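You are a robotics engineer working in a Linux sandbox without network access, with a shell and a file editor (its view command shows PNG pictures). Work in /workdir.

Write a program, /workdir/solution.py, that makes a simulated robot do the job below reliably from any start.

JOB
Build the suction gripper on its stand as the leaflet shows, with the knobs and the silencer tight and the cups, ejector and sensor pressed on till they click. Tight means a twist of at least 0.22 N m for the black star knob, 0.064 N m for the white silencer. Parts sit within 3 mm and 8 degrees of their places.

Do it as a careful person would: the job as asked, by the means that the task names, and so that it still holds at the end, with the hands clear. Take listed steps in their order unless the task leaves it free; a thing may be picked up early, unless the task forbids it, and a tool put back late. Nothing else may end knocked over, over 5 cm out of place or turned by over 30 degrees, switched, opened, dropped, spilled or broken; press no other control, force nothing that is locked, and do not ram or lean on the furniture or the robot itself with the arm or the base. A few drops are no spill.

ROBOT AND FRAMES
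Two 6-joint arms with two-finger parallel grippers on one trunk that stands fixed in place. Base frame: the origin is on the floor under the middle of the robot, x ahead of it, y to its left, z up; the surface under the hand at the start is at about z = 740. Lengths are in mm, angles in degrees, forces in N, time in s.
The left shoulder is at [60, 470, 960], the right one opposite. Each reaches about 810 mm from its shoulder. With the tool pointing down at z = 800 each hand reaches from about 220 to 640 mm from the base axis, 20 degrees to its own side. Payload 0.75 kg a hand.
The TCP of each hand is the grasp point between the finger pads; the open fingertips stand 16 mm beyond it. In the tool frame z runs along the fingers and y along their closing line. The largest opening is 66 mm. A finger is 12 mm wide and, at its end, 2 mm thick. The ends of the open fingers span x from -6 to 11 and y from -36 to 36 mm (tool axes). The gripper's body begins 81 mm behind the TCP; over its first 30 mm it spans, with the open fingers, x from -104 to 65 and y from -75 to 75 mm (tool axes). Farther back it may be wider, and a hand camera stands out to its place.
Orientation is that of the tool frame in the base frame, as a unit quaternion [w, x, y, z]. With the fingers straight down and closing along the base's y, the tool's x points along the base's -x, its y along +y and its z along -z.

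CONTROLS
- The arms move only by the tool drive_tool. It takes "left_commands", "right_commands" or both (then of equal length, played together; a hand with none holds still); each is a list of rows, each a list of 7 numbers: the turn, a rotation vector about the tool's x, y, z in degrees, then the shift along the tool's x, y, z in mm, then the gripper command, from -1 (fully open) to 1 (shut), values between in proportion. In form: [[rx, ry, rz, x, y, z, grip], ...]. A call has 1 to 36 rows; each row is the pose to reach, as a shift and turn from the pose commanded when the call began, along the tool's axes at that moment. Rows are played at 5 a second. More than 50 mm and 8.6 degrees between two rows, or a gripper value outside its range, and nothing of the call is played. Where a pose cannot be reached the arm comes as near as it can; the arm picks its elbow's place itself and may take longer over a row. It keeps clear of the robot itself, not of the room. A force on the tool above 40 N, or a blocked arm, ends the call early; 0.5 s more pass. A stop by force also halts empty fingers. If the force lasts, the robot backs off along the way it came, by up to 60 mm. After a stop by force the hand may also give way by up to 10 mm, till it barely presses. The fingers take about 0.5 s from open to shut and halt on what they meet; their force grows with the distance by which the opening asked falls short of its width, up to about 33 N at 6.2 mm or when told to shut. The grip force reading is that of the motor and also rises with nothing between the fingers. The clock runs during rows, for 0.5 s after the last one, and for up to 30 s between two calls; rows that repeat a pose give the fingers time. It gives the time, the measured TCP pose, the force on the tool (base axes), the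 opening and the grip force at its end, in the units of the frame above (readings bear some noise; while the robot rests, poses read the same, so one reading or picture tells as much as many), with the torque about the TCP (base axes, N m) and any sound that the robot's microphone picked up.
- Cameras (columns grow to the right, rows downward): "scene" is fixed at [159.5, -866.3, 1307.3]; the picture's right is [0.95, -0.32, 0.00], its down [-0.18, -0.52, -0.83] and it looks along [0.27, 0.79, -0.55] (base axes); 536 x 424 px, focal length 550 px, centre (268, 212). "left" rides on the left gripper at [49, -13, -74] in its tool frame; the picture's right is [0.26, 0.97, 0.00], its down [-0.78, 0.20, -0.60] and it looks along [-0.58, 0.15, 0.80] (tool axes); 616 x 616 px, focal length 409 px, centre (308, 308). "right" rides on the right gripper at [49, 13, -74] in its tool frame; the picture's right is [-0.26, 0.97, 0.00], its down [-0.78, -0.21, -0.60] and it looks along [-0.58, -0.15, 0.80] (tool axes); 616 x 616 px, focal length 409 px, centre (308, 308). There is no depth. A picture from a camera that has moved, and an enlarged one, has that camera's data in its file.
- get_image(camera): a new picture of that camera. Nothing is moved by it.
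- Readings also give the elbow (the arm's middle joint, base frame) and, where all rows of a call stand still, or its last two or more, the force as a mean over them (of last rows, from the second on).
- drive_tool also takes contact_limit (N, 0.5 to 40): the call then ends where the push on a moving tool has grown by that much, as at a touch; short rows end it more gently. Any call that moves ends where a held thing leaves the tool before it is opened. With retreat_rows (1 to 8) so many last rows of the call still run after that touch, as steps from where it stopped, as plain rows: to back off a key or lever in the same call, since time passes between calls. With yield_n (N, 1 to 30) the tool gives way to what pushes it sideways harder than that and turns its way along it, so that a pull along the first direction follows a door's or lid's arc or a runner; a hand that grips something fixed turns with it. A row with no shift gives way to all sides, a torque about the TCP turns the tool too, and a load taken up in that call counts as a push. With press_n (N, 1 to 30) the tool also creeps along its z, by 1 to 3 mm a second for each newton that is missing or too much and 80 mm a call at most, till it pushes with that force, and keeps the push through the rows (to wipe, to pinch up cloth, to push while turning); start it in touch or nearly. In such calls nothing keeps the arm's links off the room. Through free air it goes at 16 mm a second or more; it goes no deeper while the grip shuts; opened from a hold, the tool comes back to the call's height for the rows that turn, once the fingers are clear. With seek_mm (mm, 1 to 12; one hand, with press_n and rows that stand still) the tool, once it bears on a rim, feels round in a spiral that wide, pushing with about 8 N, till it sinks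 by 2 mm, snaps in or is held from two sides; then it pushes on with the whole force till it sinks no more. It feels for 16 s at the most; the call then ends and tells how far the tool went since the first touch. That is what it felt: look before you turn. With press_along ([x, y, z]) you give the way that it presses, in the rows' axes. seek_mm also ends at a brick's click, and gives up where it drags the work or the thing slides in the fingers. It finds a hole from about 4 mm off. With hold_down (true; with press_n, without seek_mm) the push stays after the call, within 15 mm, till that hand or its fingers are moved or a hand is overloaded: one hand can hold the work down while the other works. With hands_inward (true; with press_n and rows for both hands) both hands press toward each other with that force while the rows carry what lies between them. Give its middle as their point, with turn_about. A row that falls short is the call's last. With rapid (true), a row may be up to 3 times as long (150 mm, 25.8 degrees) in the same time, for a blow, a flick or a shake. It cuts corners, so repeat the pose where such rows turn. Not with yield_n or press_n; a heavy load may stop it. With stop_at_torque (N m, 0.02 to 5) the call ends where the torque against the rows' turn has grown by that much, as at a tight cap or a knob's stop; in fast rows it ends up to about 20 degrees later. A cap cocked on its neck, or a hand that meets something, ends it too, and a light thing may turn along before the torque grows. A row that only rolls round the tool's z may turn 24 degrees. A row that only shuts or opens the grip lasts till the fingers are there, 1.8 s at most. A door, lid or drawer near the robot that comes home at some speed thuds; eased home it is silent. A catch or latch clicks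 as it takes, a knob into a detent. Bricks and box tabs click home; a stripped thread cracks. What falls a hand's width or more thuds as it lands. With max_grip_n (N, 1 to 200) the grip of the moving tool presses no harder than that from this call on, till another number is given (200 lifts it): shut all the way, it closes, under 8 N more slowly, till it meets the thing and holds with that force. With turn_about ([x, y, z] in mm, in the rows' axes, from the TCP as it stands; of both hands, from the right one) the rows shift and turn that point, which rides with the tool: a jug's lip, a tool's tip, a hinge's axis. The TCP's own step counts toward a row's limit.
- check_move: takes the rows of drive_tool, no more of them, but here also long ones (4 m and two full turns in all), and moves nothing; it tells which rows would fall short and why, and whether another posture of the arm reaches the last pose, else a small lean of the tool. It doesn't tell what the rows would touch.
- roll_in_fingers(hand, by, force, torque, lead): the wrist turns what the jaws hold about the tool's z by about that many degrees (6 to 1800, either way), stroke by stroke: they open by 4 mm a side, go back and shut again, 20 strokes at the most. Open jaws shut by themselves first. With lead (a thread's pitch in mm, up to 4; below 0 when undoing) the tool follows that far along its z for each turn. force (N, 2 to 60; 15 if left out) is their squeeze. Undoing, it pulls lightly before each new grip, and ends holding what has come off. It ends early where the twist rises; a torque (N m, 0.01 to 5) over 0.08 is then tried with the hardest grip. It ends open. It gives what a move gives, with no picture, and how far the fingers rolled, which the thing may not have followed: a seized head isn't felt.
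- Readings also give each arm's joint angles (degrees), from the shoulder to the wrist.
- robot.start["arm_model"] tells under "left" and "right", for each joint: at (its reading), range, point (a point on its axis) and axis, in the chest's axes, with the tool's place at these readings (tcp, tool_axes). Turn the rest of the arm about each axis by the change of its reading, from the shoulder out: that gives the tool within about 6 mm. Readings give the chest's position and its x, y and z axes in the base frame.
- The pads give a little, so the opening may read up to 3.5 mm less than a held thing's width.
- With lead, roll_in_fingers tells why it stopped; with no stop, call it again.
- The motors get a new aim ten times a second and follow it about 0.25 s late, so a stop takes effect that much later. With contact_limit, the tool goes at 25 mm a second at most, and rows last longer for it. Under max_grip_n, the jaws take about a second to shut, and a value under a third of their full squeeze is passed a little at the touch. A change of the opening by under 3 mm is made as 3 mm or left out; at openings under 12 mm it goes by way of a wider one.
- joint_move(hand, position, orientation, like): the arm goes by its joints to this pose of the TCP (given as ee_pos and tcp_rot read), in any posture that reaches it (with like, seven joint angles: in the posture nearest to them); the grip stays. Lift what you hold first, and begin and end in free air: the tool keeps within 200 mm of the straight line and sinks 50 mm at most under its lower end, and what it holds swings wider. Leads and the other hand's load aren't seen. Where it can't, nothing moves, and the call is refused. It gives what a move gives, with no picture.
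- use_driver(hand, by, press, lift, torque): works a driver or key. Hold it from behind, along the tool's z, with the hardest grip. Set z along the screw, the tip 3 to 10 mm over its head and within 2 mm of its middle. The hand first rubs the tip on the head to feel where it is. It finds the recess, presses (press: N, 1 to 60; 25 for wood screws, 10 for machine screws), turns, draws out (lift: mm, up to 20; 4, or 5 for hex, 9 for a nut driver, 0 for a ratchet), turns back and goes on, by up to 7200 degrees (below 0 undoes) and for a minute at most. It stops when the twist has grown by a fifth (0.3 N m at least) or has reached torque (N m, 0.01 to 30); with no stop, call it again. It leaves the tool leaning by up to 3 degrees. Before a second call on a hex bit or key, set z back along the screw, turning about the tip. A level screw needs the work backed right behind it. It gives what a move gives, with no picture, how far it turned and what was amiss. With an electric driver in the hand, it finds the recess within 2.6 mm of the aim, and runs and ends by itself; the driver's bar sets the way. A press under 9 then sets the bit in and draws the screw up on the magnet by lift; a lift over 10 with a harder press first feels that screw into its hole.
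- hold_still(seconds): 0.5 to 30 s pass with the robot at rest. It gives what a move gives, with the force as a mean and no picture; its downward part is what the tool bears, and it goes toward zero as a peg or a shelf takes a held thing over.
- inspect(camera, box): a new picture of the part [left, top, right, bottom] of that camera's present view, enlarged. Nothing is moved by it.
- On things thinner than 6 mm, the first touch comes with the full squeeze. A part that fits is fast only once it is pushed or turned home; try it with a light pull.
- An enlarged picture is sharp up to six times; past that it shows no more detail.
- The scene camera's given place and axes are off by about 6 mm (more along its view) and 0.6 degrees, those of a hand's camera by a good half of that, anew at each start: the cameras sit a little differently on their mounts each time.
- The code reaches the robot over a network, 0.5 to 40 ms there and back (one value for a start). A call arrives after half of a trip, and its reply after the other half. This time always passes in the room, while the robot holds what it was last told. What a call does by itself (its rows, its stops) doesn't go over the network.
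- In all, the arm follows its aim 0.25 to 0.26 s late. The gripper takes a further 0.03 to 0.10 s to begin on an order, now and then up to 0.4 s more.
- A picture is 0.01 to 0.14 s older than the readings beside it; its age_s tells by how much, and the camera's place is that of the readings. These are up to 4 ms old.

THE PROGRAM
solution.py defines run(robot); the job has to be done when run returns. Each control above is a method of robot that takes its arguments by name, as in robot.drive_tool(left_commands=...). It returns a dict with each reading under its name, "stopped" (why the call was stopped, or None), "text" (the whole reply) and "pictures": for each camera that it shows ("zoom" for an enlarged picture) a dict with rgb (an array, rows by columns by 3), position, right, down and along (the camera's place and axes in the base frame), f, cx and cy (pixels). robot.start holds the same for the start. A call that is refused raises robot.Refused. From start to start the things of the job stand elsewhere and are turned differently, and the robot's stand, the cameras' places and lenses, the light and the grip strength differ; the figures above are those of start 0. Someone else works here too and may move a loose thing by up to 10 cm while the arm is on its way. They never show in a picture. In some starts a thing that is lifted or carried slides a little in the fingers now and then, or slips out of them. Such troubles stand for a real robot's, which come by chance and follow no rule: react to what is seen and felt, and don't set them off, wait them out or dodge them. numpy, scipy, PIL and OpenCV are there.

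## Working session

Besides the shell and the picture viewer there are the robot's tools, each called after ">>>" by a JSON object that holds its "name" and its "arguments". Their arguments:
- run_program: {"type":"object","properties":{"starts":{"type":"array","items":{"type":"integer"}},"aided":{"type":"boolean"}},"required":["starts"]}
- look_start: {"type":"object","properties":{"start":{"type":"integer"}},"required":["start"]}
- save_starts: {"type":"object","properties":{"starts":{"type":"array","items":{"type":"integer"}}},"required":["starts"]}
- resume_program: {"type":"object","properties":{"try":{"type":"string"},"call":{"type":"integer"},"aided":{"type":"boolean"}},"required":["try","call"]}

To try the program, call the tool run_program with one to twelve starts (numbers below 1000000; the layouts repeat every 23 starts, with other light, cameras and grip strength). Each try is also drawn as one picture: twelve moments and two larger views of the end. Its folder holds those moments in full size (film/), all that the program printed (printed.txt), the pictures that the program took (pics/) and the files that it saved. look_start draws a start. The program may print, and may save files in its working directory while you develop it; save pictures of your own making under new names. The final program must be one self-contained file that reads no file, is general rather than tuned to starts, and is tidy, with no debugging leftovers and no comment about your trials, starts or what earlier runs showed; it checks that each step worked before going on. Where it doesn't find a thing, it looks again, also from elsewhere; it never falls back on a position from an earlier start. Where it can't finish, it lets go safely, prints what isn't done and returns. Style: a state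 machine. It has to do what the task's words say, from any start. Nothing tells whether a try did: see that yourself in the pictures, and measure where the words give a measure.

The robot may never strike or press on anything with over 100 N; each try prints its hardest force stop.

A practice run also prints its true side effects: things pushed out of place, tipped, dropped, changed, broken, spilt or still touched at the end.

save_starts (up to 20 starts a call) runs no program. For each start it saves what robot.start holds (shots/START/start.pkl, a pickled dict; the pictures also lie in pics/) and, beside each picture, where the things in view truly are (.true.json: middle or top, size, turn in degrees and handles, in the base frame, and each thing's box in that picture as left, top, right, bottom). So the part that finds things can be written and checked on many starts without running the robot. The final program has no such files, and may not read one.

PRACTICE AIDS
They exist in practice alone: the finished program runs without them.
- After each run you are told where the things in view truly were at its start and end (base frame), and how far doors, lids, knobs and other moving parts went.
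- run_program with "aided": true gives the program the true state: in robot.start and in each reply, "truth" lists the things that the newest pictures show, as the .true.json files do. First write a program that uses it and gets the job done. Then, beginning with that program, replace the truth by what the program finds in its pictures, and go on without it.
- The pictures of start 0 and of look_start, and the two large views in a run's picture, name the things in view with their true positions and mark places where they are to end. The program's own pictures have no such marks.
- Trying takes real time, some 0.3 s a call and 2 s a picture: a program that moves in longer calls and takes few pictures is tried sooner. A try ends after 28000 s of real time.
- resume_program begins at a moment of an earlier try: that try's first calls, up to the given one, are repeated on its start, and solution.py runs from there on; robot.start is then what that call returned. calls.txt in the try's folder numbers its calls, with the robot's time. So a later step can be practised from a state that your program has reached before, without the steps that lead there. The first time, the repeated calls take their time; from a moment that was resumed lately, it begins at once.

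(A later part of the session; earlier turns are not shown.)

```bash
cd /workdir; ls; ls dev; wc -l dev/p*.py; ls runs | tail -20
```

```text
dev
lg.sh
lst.py
m.png
m2.png
mont.py
pics
runs
shots
sm.py
solution.py
start0
P5.pkl
P6.pkl
ana0.py
ana1.py
ana10.py
ana2.py
ana3.py
ana4.py
ana5.py
ana6.py
ana7.py
ana8.py
ana9.py
base0.py
cal.pkl
dv.py
e1.py
e2.py
e3.py
e4.py
e5.py
e6.py
e7.py
e8.py
e9.py
ed.py
h.py
ld.py
mk.sh
mock.py
obs10.pkl
old_kin.py
p1_geom.py
p2_vision.py
p3_kin.py
p4_arm.py
p5_world.py
p6_find.py
p7_travel.py
p8_plan.py
p9_job.py
rp.py
runs
shots
standfits.pkl
t1.py
t10.py
t11.py
t12.py
t13.py
t14.py
t15.py
t16.py
t17.py
t18.py
t19.py
t2.py
t20.py
t21.py
t22.py
t23.py
t24.py
t25.py
t26.py
t27.py
t28.py
t29.py
t3.py
t30.py
t31.py
t32.py
t33.py
t34.py
t35.py
t36.py
t37.py
t4.py
t5.py
t6.py
t7.py
t8.py
t9.py
vn.py
x1.py
x2.py
x3.py
x4.py
x5.py
x6.py
   258 dev/p1_geom.py
   210 dev/p2_vision.py
    66 dev/p3_kin.py
   225 dev/p4_arm.py
   201 dev/p5_world.py
   176 dev/p6_find.py
    51 dev/p7_travel.py
   233 dev/p8_plan.py
   490 dev/p9_job.py
  1910 total
020_start0
021_start0
022_start0
023_start0
024_start0
025_start0
026_start0
027_start0
028_start0
029_start16
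029_start3
029_start5
030_start3
031_start1
031_start17
031_start2
031_start4
031_start6
031_start8
032_start0
```

```bash
cd /workdir/dev; cat p1_geom.py p3_kin.py p4_arm.py
```

```text
"""Builds the suction gripper on its stand, in the order of the leaflet.

The hand cameras fit solid models of the stand, the parts and the fingers to the edges in their pictures.
These fits calibrate the arms and guide every grasp and every insertion. A state machine takes each part
from the table to its seat, checks the outcome and repeats the steps that failed.
Lengths are in mm, angles in degrees, forces in N.
"""
import copy
import itertools

import cv2
import numpy as np
from scipy.optimize import least_squares, linear_sum_assignment
from scipy.spatial import ConvexHull
from scipy.spatial.transform import Rotation

TABLE = 740.0
TIP = np.array([3.6, 0.0, 15.5])  # middle between the fingertips, in the tool frame
EX, EY, EZ = np.eye(3)
norm = np.linalg.norm


# ---------------------------------------------------------------- poses

def turn(vector):
    """Rotation matrix of a rotation vector."""
    return cv2.Rodrigues(np.radians(np.asarray(vector, float)))[0]


def turn_vector(matrix):
    return np.degrees(Rotation.from_matrix(matrix[:3, :3]).as_rotvec())


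def nearest_rotation(axes):
    left, _, right = np.linalg.svd(np.array(axes, float).T)
    return left @ right


def pose(position=(0, 0, 0), rotation=np.eye(3)):
    result = np.eye(4)
    result[:3, :3], result[:3, 3] = rotation, position
    return result


def shift(x=0.0, y=0.0, z=0.0):
    return pose((x, y, z))


def spin(x=0.0, y=0.0, z=0.0):
    return pose(rotation=turn((x, y, z)))


def step(vector):
    """Pose made of a rotation vector and a shift."""
    return pose(vector[3:6], turn(vector[:3]))


def step_vector(transform):
    return np.r_[turn_vector(transform), transform[:3, 3]]


def inv(transform):
    rotation = transform[:3, :3].T
    return pose(-rotation @ transform[:3, 3], rotation)


def apply(transform, points):
    return np.asarray(points, float) @ transform[:3, :3].T + transform[:3, 3]


def unit(vector):
    return vector / np.maximum(norm(vector, axis=-1, keepdims=True), 1e-9)


def wrap(angle, period=360.0):
    return (angle + period / 2) % period - period / 2


def heading(vector):
    return float(np.degrees(np.arctan2(vector[1], vector[0])))


def angle_between(a, b):
    return float(np.degrees(np.arccos(np.clip(unit(a) @ unit(b), -1, 1))))


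def align(a, b):
    """Smallest rotation that takes direction a to direction b."""
    return turn(unit(np.cross(a, b)) * angle_between(a, b))


def tool_down(position, yaw):
    """Tool pose with the fingers down; the hand camera looks along the heading yaw."""
    return pose(position, turn((0, 0, yaw)) @ np.diag([-1.0, 1.0, -1.0]))


# ---------------------------------------------------------------- solids

class Solid:
    """A convex body of one material."""

    def __init__(self, material, corners):
        self.material = material
        self.corners = np.asarray(corners, float)
        self.hull = ConvexHull(self.corners)
        self.planes = np.unique(self.hull.equations.round(5), axis=0)


def surface(solids, spacing):
    """Points spread over the faces of solids."""
    points = [solid.corners for solid in solids]
    for solid in solids:
        for a, b, c in solid.corners[solid.hull.simplices]:
            count = int(norm([b - a, c - a, c - b], axis=1).max() / spacing) + 1
            i, j = np.tril_indices(count + 1)
            points.append(a + (np.outer(i - j, b - a) + np.outer(j, c - a)) / count)
    points = np.vstack(points)
    return points[np.unique(np.floor(points / spacing), axis=0, return_index=True)[1]]


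def box(material, xs, ys, zs):
    return Solid(material, [(x, y, z) for x in xs for y in ys for z in zs])


def chamfered(material, half_length, half_width, height, chamfer):
    extents = np.array([half_length, half_width, height / 2]) - chamfer * (1 - np.eye(3))
    return Solid(material, np.vstack([extents * signs for signs in itertools.product((1, -1), repeat=3)]) + height / 2 * EZ)


def round_solid(material, rings, centre=(0, 0), sides=24):
    """A solid of revolution through the given (radius, height) rings."""
    angles = np.arange(sides) * 2 * np.pi / sides
    circle = np.c_[np.cos(angles), np.sin(angles)] * 2 / (1 + np.cos(np.pi / sides))
    return Solid(material, np.vstack([np.c_[centre + r * circle, np.full(sides, z)] for r, z in rings]))


def rod(material, radius, bottom, top, centre=(0, 0), sides=24):
    return round_solid(material, [(radius, bottom), (radius, top)], centre, sides)


def finger_tips(width, material="unknown"):
    """The tapered ends of both fingers in the tool frame."""
    tip = [(x, y, TIP[2]) for x in (-1.3, 8.5) for y in (0.1, 1.7)]
    root = [(x, y, -40.0) for x in (-21.7, 19.3) for y in (5.7, 26.3)]
    return [Solid(material, [(x, side * (width / 2 + y), z) for x, y, z in tip + root]) for side in (1, -1)]


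def finger_roots(width):
    """The thick ends of both fingers, which hide the lower part of a hand camera's picture."""
    section = [(-24, -36), (19, -38), (27, -43), (31, -52), (28, -62), (-24, -78), (18, -78)]
    return [Solid("unknown", [(x, side * (width / 2 + y), z) for x, z in section for y in (5, 30)]) for side in (1, -1)]


FINGER = np.vstack([surface(finger_tips(0)[:1], 4.0), surface(finger_roots(0)[:1], 10.0)])
PALM = surface([box("unknown", (-24, 24), (-77, 77), (-112, -78)), box("unknown", (20, 66), (-24, 24), (-112, -79)),
                box("unknown", (41, 57), (-21, 21), (-80, -72)), box("unknown", (-106, -20), (-25, 25), (-145, -100)),
                rod("unknown", 42, -240, -112, sides=8)], 12.0)


def hand_points(width):
    """Points on the hand's surface in the tool frame."""
    finger = FINGER + (0, width / 2, 0)
    return np.vstack([finger, finger * (1, -1, 1), PALM])


# ---------------------------------------------------------------- the stand and the parts

PLATE, BEAM = 11.0, 50.0  # tops of the stand's plate and of the beam, above the table
STUD_Y, PIN_X, FRAME_Y, RING_Y = 110.0, 66.0, 28.0, -46.0
BAR, PIN_TOP = 12.0, 58.0  # heights on a cross arm


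def cradle_solids():
    solids = [box("metal", (-90, 90), (-180, 180), (3, PLATE)), rod("unknown", 32, PLATE, 35, sides=12)]
    for end in (1, -1):
        solids += [box("cream", (-35.8, 35.8), (end * 60.3, end * 159.7), (PLATE, 35)),
                   box("cream", (-20, 20), (end * 150.5, end * 159.7), (35, 44))]
        for side in (1, -1):
            solids += [rod("cream", 10.8, PLATE, BEAM - 1, (side * PIN_X, end * STUD_Y), 16),
                       rod("black", 4.8, PLATE, PLATE + 0.4, (side * 75, end * 165), 12),
                       box("cream", (side * 25.5, side * 35.8), (end * 60.3, end * 84.7), (35, 44))]
    return solids


def beam_solids():
    solids = [box("metal", (-24, 24), (-149, 149), (BEAM - 1.5, BEAM)), box("unknown", (-24, 24), (-149, 149), (35, BEAM - 1.5))]
    for end in (1, -1):
        solids += [rod("unknown", 4.2, BEAM, BEAM + 25, (0, end * STUD_Y), 8),
                   box("black", (end * 11.8, end * 13.9), (FRAME_Y - 30.9, FRAME_Y + 30.9), (BEAM, BEAM + 5.5)),
                   box("black", (-13.9, 13.9), (FRAME_Y + end * 28.8, FRAME_Y + end * 30.9), (BEAM, BEAM + 5.5))]
        solids += [box("unknown", (-24, 24), end * STUD_Y + side * np.array([14.0, 18.5]), (BEAM, BEAM + 3)) for side in (1, -1)]
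    for start in range(0, 360, 30):
        angles = np.radians([start, start + 15, start + 30])
        wall = [(13.4, a) for a in angles] + [(10.1, a) for a in angles[::2]]
        solids.append(Solid("black", [(r * np.cos(a), RING_Y + r * np.sin(a), z)
                                      for r, a in wall for z in (BEAM, BEAM + 12)]))
    return solids


def lobe(middle):
    """A sixth of a star knob's head."""
    rim = [(turn((0, 0, middle + angle))[:2, 0], 16.45 + 1.4 * np.cos(np.radians(6 * angle))) for angle in (-30, -13, -6, 0, 6, 13, 30)]
    corners = [(*way * (radius - less), z) for way, radius in rim for less, z in ((0.8, 14), (0, 14.7), (0, 23.7), (2.6, 26))]
    return Solid("black", corners + [(0, 0, 14), (0, 0, 26)])


CRADLE, ON_BEAM = cradle_solids(), beam_solids()  # the beam has a little play in its cradle
STAND = CRADLE + ON_BEAM
SHEET = np.array([424.0, 300.0, 27.0])  # the leaflet's width and height, and how far it leans back
SHEET_RISE = SHEET[1] * np.array([np.sin(np.radians(SHEET[2])), 0, np.cos(np.radians(SHEET[2]))])
LEAFLET = [Solid("white", [corner + (0, side * SHEET[0] / 2, 0) for side in (1, -1)
                           for corner in (np.zeros(3), SHEET_RISE, SHEET_RISE * (1, 1, 0))])]

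# Each part stands on the origin of its frame with z up, as it sits in the finished gripper.
SHAPES = {
    "arm": [box("red", (-85, 85), (-13, 13), (0, BAR))]
    + [round_solid("steel", [(3.9, BAR), (3.9, PIN_TOP - 1.5), (2.5, PIN_TOP)], (x, 0), 16) for x in (PIN_X, -PIN_X)],
    "knob": [rod("black", 9, 0, 14)] + [lobe(angle) for angle in range(0, 360, 60)],
    "sensor": [round_solid("steel", [(8, 0), (9, 1), (9, 36)]), round_solid("yellow", [(8.4, 36), (8.4, 43.3), (7.7, 44)])],
    "ejector": [chamfered("grey", 28, 11, 26, 0.8), round_solid("brass", [(3.7, 26), (3.7, 33.9), (2.5, 35)])]
    + [rod("navy", 5.5, 26, 29, (x, 0), 16) for x in (20, -20)],
    "silencer": [rod("black", 9, 0, 9.7), round_solid("white", [(8.9, 9.7), (8.9, 32.6), (7.5, 34)])],
    "spring": [rod("green", 6.5, 0, 22)],
    "collar": [rod("brass", 8, 0, 12)] + [rod("unknown", 4.6, z - 0.05, z + 0.05, sides=12) for z in (0, 12)],
    "cup": [rod("blue", 8.9, 0, 12.4)] + [round_solid("blue", [(9, z - 3), (13.45, z), (9, z + 3)]) for z in (15.4, 21.5)]
    + [round_solid("blue", [(9, 23.5), (14.9, 28.5), (14.9, 29)])],
}
HEIGHTS = {kind: max(solid.corners[:, 2].max() for solid in solids) for kind, solids in SHAPES.items()}
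SKINS = {kind: surface(solids, 4.0) for kind, solids in SHAPES.items()}
PERIODS = {"arm": 180, "ejector": 180}  # the other parts fit their seats however they are turned
REVERSIBLE = ("spring", "collar")


def squashed(kind, width, direction):
    """The solids of a part between fingers that close along a direction in the part; a cup gives under them."""
    if kind != "cup" or width > 25:
        return SHAPES[kind]
    warp = np.eye(3) - (28 - width) / 32 * np.outer(direction, direction)
    return [Solid(solid.material, solid.corners @ warp) for solid in SHAPES[kind]]


def nearest_twin(kind, place, like):
    """Of the poses that a part's symmetry makes alike, the one that is turned most nearly like another."""
    relative = inv(place) @ like
    yaw = heading((relative[0, 0] + relative[1, 1], relative[1, 0] - relative[0, 1]))
    return place @ spin(z=yaw - wrap(yaw, PERIODS[kind]) if kind in PERIODS else yaw)


def resting(kind, tilt=(0, 0, 0)):
    """Pose of a part that rests on a level surface, with its middle above the origin."""
    place = spin(*tilt) @ shift(z=-HEIGHTS[kind] / 2)
    return shift(z=-min(apply(place, solid.corners)[:, 2].min() for solid in SHAPES[kind])) @ place


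# The ways in which a part can rest besides standing upright.
TILTS = {"arm": [(101, 0, 0)], "knob": [(0, 90, 0), (0, 180, 0)], "ejector": [(90, 0, 0), (0, 90, 0)],
         "cup": [(0, 80, 0), (0, 180, 0)]}
RESTS = {kind: [resting(kind, tilt) for tilt in [(0, 0, 0)] + TILTS.get(kind, [(0, 90, 0)])] for kind in SHAPES}


# ---------------------------------------------------------------- arm kinematics

JOINTS = [0, 1, 3, 4, 5, 6]  # the moving ones among the seven that are read


def turns(axis, angles):
    """Rotation matrices about one coordinate axis (0, 1 or 2) for an array of angles."""
    angles = np.radians(angles)
    i, j = (axis + 1) % 3, (axis + 2) % 3
    result = np.zeros(np.shape(angles) + (3, 3))
    result[..., axis, axis] = 1
    result[..., i, i] = result[..., j, j] = np.cos(angles)
    result[..., j, i], result[..., i, j] = np.sin(angles), -np.sin(angles)
    return result


class Chain:
    """Closed-form kinematics of one arm: waist, shoulder, elbow and a spherical wrist. Works on arrays of poses."""

    def __init__(self, model, chest):
        home, self.limits, axes, points = (np.array(model[key], float)[JOINTS] for key in ("at", "range", "axis", "point"))
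        self.shoulder = points[1] + chest
        tool = pose(np.array(model["tcp"]) + chest, nearest_rotation(model["tool_axes"]))
        upper, fore = points[2] - points[1], points[4] - points[2]
        self.upper, self.fore = norm(upper), norm(fore)
        self.wrist = apply(inv(tool), points[4] + chest)
        waist = heading(points[4] - points[1])
        plane = turns(2, waist)
        self.signs = np.sign((axes * [EZ, plane[:, 1], plane[:, 1], fore, plane[:, 1], tool[:3, 2]]).sum(1))
        first, second = (-heading((link @ plane)[::2]) for link in (upper, fore))
        self.zero = np.r_[waist, first, second - first, self.signs[3:] * home[3:]] - self.signs * home
        self.flange = np.eye(3)
        self.flange = self.forward(home)[:3, :3].T @ tool[:3, :3]

    def links(self, joints):
        """Places of the elbow and the wrist, and the forearm's axes."""
        angles = self.zero + self.signs * joints
        plane = turns(2, angles[..., 0])
        forearm = plane @ turns(1, angles[..., 1] + angles[..., 2])
        elbow = self.shoulder + self.upper * (plane @ turns(1, angles[..., 1]))[..., 0]
        return elbow, elbow + self.fore * forearm[..., 0], forearm

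    def forward(self, joints):
        angles = self.zero + self.signs * joints
        _, wrist, forearm = self.links(joints)
        rotation = forearm @ turns(0, angles[..., 3]) @ turns(1, angles[..., 4]) @ turns(0, angles[..., 5]) @ self.flange
        result = np.zeros(wrist.shape[:-1] + (4, 4))
        result[..., :3, :3], result[..., :3, 3], result[..., 3, 3] = rotation, wrist - rotation @ self.wrist, 1
        return result

    def inverse(self, tools):
        """Joint angles with the elbow up and the wrist bent forward; NaN where a pose is out of reach."""
        reach = tools[..., :3, 3] + tools[..., :3, :3] @ self.wrist - self.shoulder
        distance = norm(reach, axis=-1)
        waist = np.degrees(np.arctan2(reach[..., 1], reach[..., 0]))
        slope = -np.degrees(np.arcsin(reach[..., 2] / distance))
        cosines = [(a ** 2 + distance ** 2 - b ** 2) / (2 * a * distance)
                   for a, b in ((self.upper, self.fore), (self.fore, self.upper))]
        first, second = np.degrees(np.arccos(np.where(np.abs(cosines) <= 1, cosines, np.nan)))
        forearm = turns(2, waist) @ turns(1, slope + second)
        hand = np.swapaxes(forearm, -1, -2) @ tools[..., :3, :3] @ self.flange.T
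        wrist = np.degrees([np.arctan2(hand[..., 1, 0], -hand[..., 2, 0]), np.arccos(np.clip(hand[..., 0, 0], -1, 1)),
                            np.arctan2(hand[..., 0, 1], hand[..., 0, 2])])
        return wrap((np.stack([waist, slope - first, first + second, *wrist], axis=-1) - self.zero) * self.signs)


# ---------------------------------------------------------------- moving an arm

OPEN = 66.0  # widest opening of the fingers
REACH = 599.0  # farthest that the wrist is sent from the shoulder
MARGINS = np.array([3, 0.6, 3, 3, 3, 3])  # kept from the ends of each joint's range
SLACK = np.array([0.3, 0.5, 0.55, 0.2, 0.25, 0.25])  # how far friction lets each joint trail its command
STIFFNESS = np.array([43, 265, 227, 10, 37, 10])  # of each joint, in N m per radian


class Arm:
    """One arm with its fingers and its camera. Poses are true ones; joint angles are those that the motors read."""

    def __init__(self, robot, side):
        self.robot, self.side = robot, side
        self.chain = Chain(robot.start["arm_model"][side], np.round(robot.start["chest position"]))
        self.offsets = np.zeros(6)  # true joint angles minus read ones
        self.clicked = False
        self.take(robot.start)
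        self.given_mount = inv(self.chain.forward(self.joints)) @ View(robot.start["pictures"][side]).read
        self.mount = self.seen_mount = self.given_mount  # the camera in the tool frame
        self.gains = np.ones(3)
        self.command = self.joints
        self.sense = np.zeros(6)  # the way that each joint moved last
        self.opening = OPEN
        self.load = None  # the part in the fingers, placed in the tool frame

    def take(self, reply):
        self.reply = reply
        self.clicked |= any(sound in str(reply.get("heard")) for sound in ("click", "snap"))
        w, x, y, z = reply[self.side + "_tcp_rot"]
        self.position = reply[self.side + "_ee_pos"]
        self.joints = self.chain.inverse(pose(self.position, Rotation.from_quat([x, y, z, w]).as_matrix()))
        read = np.array(reply[self.side + "_joint angles"])[JOINTS]
        if not abs(self.joints - read).max() < 1:
            self.joints = read
        self.width = reply[self.side + "_grip_width"]
        return reply

    def forward(self, joints):
        return self.chain.forward(joints + self.offsets)

    @property
    def tool(self):
        return self.forward(self.joints)

    @property
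    def load_solids(self):
        return squashed(self.load.kind, self.width, self.load.place[1, :3])

    def stretch(self, tools):
        """Distance from the shoulder to the wrist."""
        return norm(tools[..., :3, 3] + tools[..., :3, :3] @ self.chain.wrist - self.chain.shoulder, axis=-1)

    def solve(self, tools):
        """Joint angles for tool poses; NaN where the arm would come too near to one of its limits."""
        joints = self.chain.inverse(tools) - self.offsets
        free = np.all((joints > self.chain.limits[:, 0] + MARGINS) & (joints < self.chain.limits[:, 1] - MARGINS), axis=-1)
        free &= (joints[..., 4] > 8) & (joints[..., 2] < 165) & (abs(joints[..., 3]) < 110)
        free &= (abs(joints[..., 5]) < 100) | (joints[..., 4] < 100)
        return np.where((free & (self.stretch(tools) < REACH))[..., None], joints, np.nan)

    def lag(self, joints):
        """How far the command has to lead each joint, against friction and the arm's weight."""
        leverage = max(0.0, norm((self.chain.links(joints)[1] - self.chain.shoulder)[:2]) - 300) / 275
        return self.sense * SLACK + leverage * np.array([0, 0.35 * self.sense[1] - 0.75, 0, 0, 0, 0])

    def recover_command(self, share=1.0):
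        """Infers the command that the robot holds from where its joints have come to rest."""
        self.command = self.command + share * (self.joints + self.lag(self.joints) - self.command)

    def play(self, commands, **options):
        """Sends joint commands, one for each row, in as few calls as the rows allow."""
        commands = list(commands)
        while commands:
            origin, rows = inv(self.chain.forward(self.command)), []
            while commands and len(rows) < 36 and (not rows or norm(rows[-1][:3]) < 158):
                last = commands.pop(0)
                rows.append([*map(float, step_vector(origin @ self.chain.forward(last))), 1 - 2 * self.opening / OPEN])
            self.take(self.robot.drive_tool(**{self.side + "_commands": rows}, **options))
            self.command = last
            if self.reply["stopped"]:
                self.command, self.sense = self.joints, np.zeros(6)
                return False
        return True

    def between(self, start, end, speed):
        """Joint commands from start to end that begin and finish gently; speed is in mm a row."""
        tools = self.chain.forward(np.linspace(start, end, 9))
        steps = np.array([step_vector(inv(a) @ b) for a, b in zip(tools, tools[1:])])
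        length = 8 * max(norm(steps[:, 3:], axis=1).max() / speed, norm(steps[:, :3], axis=1).max() / 6.5)
        shares = np.linspace(0, 1, int(1.5 * length) + 2)[1:, None]
        return list(start + (end - start) * shares ** 2 * (3 - 2 * shares))

    def follow(self, waypoints):
        """Moves through joint waypoints and comes to rest; the last of several legs goes slowly."""
        commands, last, command = [], self.joints, self.command
        for joints in waypoints:
            moving, final = abs(joints - last) > 0.3, joints is waypoints[-1]
            self.sense = np.where(moving, np.sign(joints - last), self.sense)
            speed = 22.0 if final and self.forward(joints)[2, 3] < TABLE + 150 else 45.0
            commands += self.between(command, joints + self.lag(joints), speed)
            commands += commands[-1:] * (5 if final else 2)
            last, command = joints, commands[-1]
        arrived = self.play(commands)
        if arrived:
            self.recover_command(moving)
        return arrived

    def settle(self, target, direction, tolerance=0.9):
        """Comes to rest on the target, with every joint arriving the way it will go on along the direction."""
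        goal, before = (self.chain.inverse(shift(*-back * direction) @ target) - self.offsets for back in (0, 3))
        motion = 6 * (goal - before)
        sense = np.where(motion < -0.1, -1.0, 1.0)
        wind = sense * np.maximum(abs(motion), 0.7)
        for attempt in range(6):
            self.sense = -sense
            commands = self.between(self.command, goal - wind + self.lag(goal), 30.0)
            self.sense = sense
            commands += commands[-1:] + [goal - wind * share + self.lag(goal) for share in (0.6, 0.3, 0.1, 0, 0, 0)]
            if not self.play(commands):
                return False
            miss = self.tool[:3, 3] - target[:3, 3]
            self.recover_command(0.6 if attempt else 0.9)
            if norm(np.cross(miss, direction)) < tolerance * (1 + 0.1 * attempt) and abs(miss @ direction) < 3.5:
                return True
        return norm(miss) < 4

    def advance(self, way, speed=6.0, **options):
        """Shifts the tool in a straight line; joints that turn back take up their slack, idle ones are relaxed."""
        shares = np.linspace(0, 1, int(norm(way) / speed) + 2)
        path = self.chain.inverse(np.array([shift(*way * share) @ self.tool for share in shares]))
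        path = path[np.isfinite(path[:, 0])]
        motion, command = path[-1] - path[0], self.command - self.lag(self.joints)
        self.sense = np.where(abs(motion) > 0.012 * norm(way), np.sign(motion), np.clip(self.sense, -0.3, 0.3))
        commands = list(command + self.lag(self.joints) + path[1:] - path[0]) or [self.command]
        return self.play(commands + commands[-1:] * 2, **options)

    def descend(self, target, speed=5.0, nudges=1):
        """Goes straight down to the height of a tool pose; gives how far above it the tool has stayed."""
        for attempt in range(1 + nudges):
            short = self.tool[2, 3] - target[2, 3]
            if short < 0.7 or not self.advance(-EZ * (min(short, 3.0) if attempt else short), speed):
                break
        return self.tool[2, 3] - target[2, 3]

    def seek(self):
        """Feels round in a spiral for the hole or the pin beneath the load."""
        down = list(map(float, -self.chain.forward(self.command)[2, :3]))
        self.play([self.command] * 5, press_n=8, press_along=down, seek_mm=4)
        self.recover_command()

    def push_home(self, forces):
        """Bears straight down harder and harder until it clicks; each joint is sent as far beyond its place as its softness asks."""
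        levers = self.forward(self.joints + np.eye(6))[:, 2, 3] - self.tool[2, 3]
        start, beyond = self.command, -levers * np.degrees(1) ** 2 / 1000 / STIFFNESS
        last = 0
        for force in forces:
            if self.clicked or not self.play(start + np.outer([*np.linspace(last, force, 6)[1:], force, force, force], beyond)):
                break
            last = force
        if last and not self.reply["stopped"]:
            self.play(start + np.outer([0.7, 0.4, 0.1, 0.1], last * beyond))

    def trace(self, path, stride, **options):
        """Follows a path of joint angles, with a row for every so many of its points."""
        commands, path = [], path[np.int32(np.linspace(0, len(path) - 1, (len(path) - 2) // stride + 2))]
        for last, joints in zip([path[0], *path], path):
            self.sense = np.clip((joints - last) / 0.2, -1, 1)
            commands.append(joints + self.lag(joints))
        return self.play(commands[1:] + commands[-1:], rapid=True, **options)

    @property
    def twist(self):
        """The torque on the tool against a clockwise roll, in N m."""
        return -self.tool[:3, 2] @ self.reply[self.side + "_moment"]

    def set_opening(self, opening, **options):
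        self.opening = float(np.clip(opening, 0, OPEN))
        self.play([self.command] * 2, **options)

    def picture(self):
        return HandView(self, self.robot.get_image(camera=self.side)["pictures"][self.side])


class HandView(View):
    """A picture of a hand's camera, with the state of the arm that took it."""

    def __init__(self, arm, picture):
        super().__init__(picture, arm.gains)
        self.arm, self.width = arm, arm.width
        self.joints = arm.chain.inverse(pose(arm.position, (self.read @ inv(arm.given_mount))[:3, :3]))
        if not abs(self.joints - arm.joints).max() < 3:
            self.joints = arm.joints
        self.fingers = finger_tips(self.width + 2) + finger_roots(self.width)

    @property
    def tool(self):
        return self.arm.forward(self.joints)

    @property
    def camera(self):
        return self.tool @ self.arm.mount

    def bodies(self, things=()):
        """The fingers and the given (solids, pose) things of the base frame, in the camera's frame."""
        to_camera = inv(self.camera)
        return [(self.fingers, inv(self.arm.mount))] + [(solids, to_camera @ place) for solids, place in things]

    def hidden(self, bodies, margin):
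        """Mask of the pixels that lie on the bodies or within a margin of them."""
        grid = np.stack(np.meshgrid(*(np.arange(1.5, side, 4) for side in self.size)), axis=-1)
        mask = np.uint8(self.cast(bodies, grid.reshape(-1, 2)) >= 0).reshape(grid.shape[:2])
        mask = cv2.resize(mask, tuple(self.size), interpolation=cv2.INTER_NEAREST)
        return cv2.dilate(mask, cv2.getStructuringElement(cv2.MORPH_ELLIPSE, (2 * margin + 1,) * 2)) > 0

    def pixels(self, points):
        return self.project(apply(inv(self.camera), points))

    def on_level(self, pixels, height):
        """Where the rays through the pixels meet a level plane."""
        camera = self.camera
        rays = self.rays(pixels) @ camera[:3, :3].T
        return camera[:3, 3] + rays * (height - camera[2, 3]) / np.minimum(rays[..., 2:], -1e-3)
```

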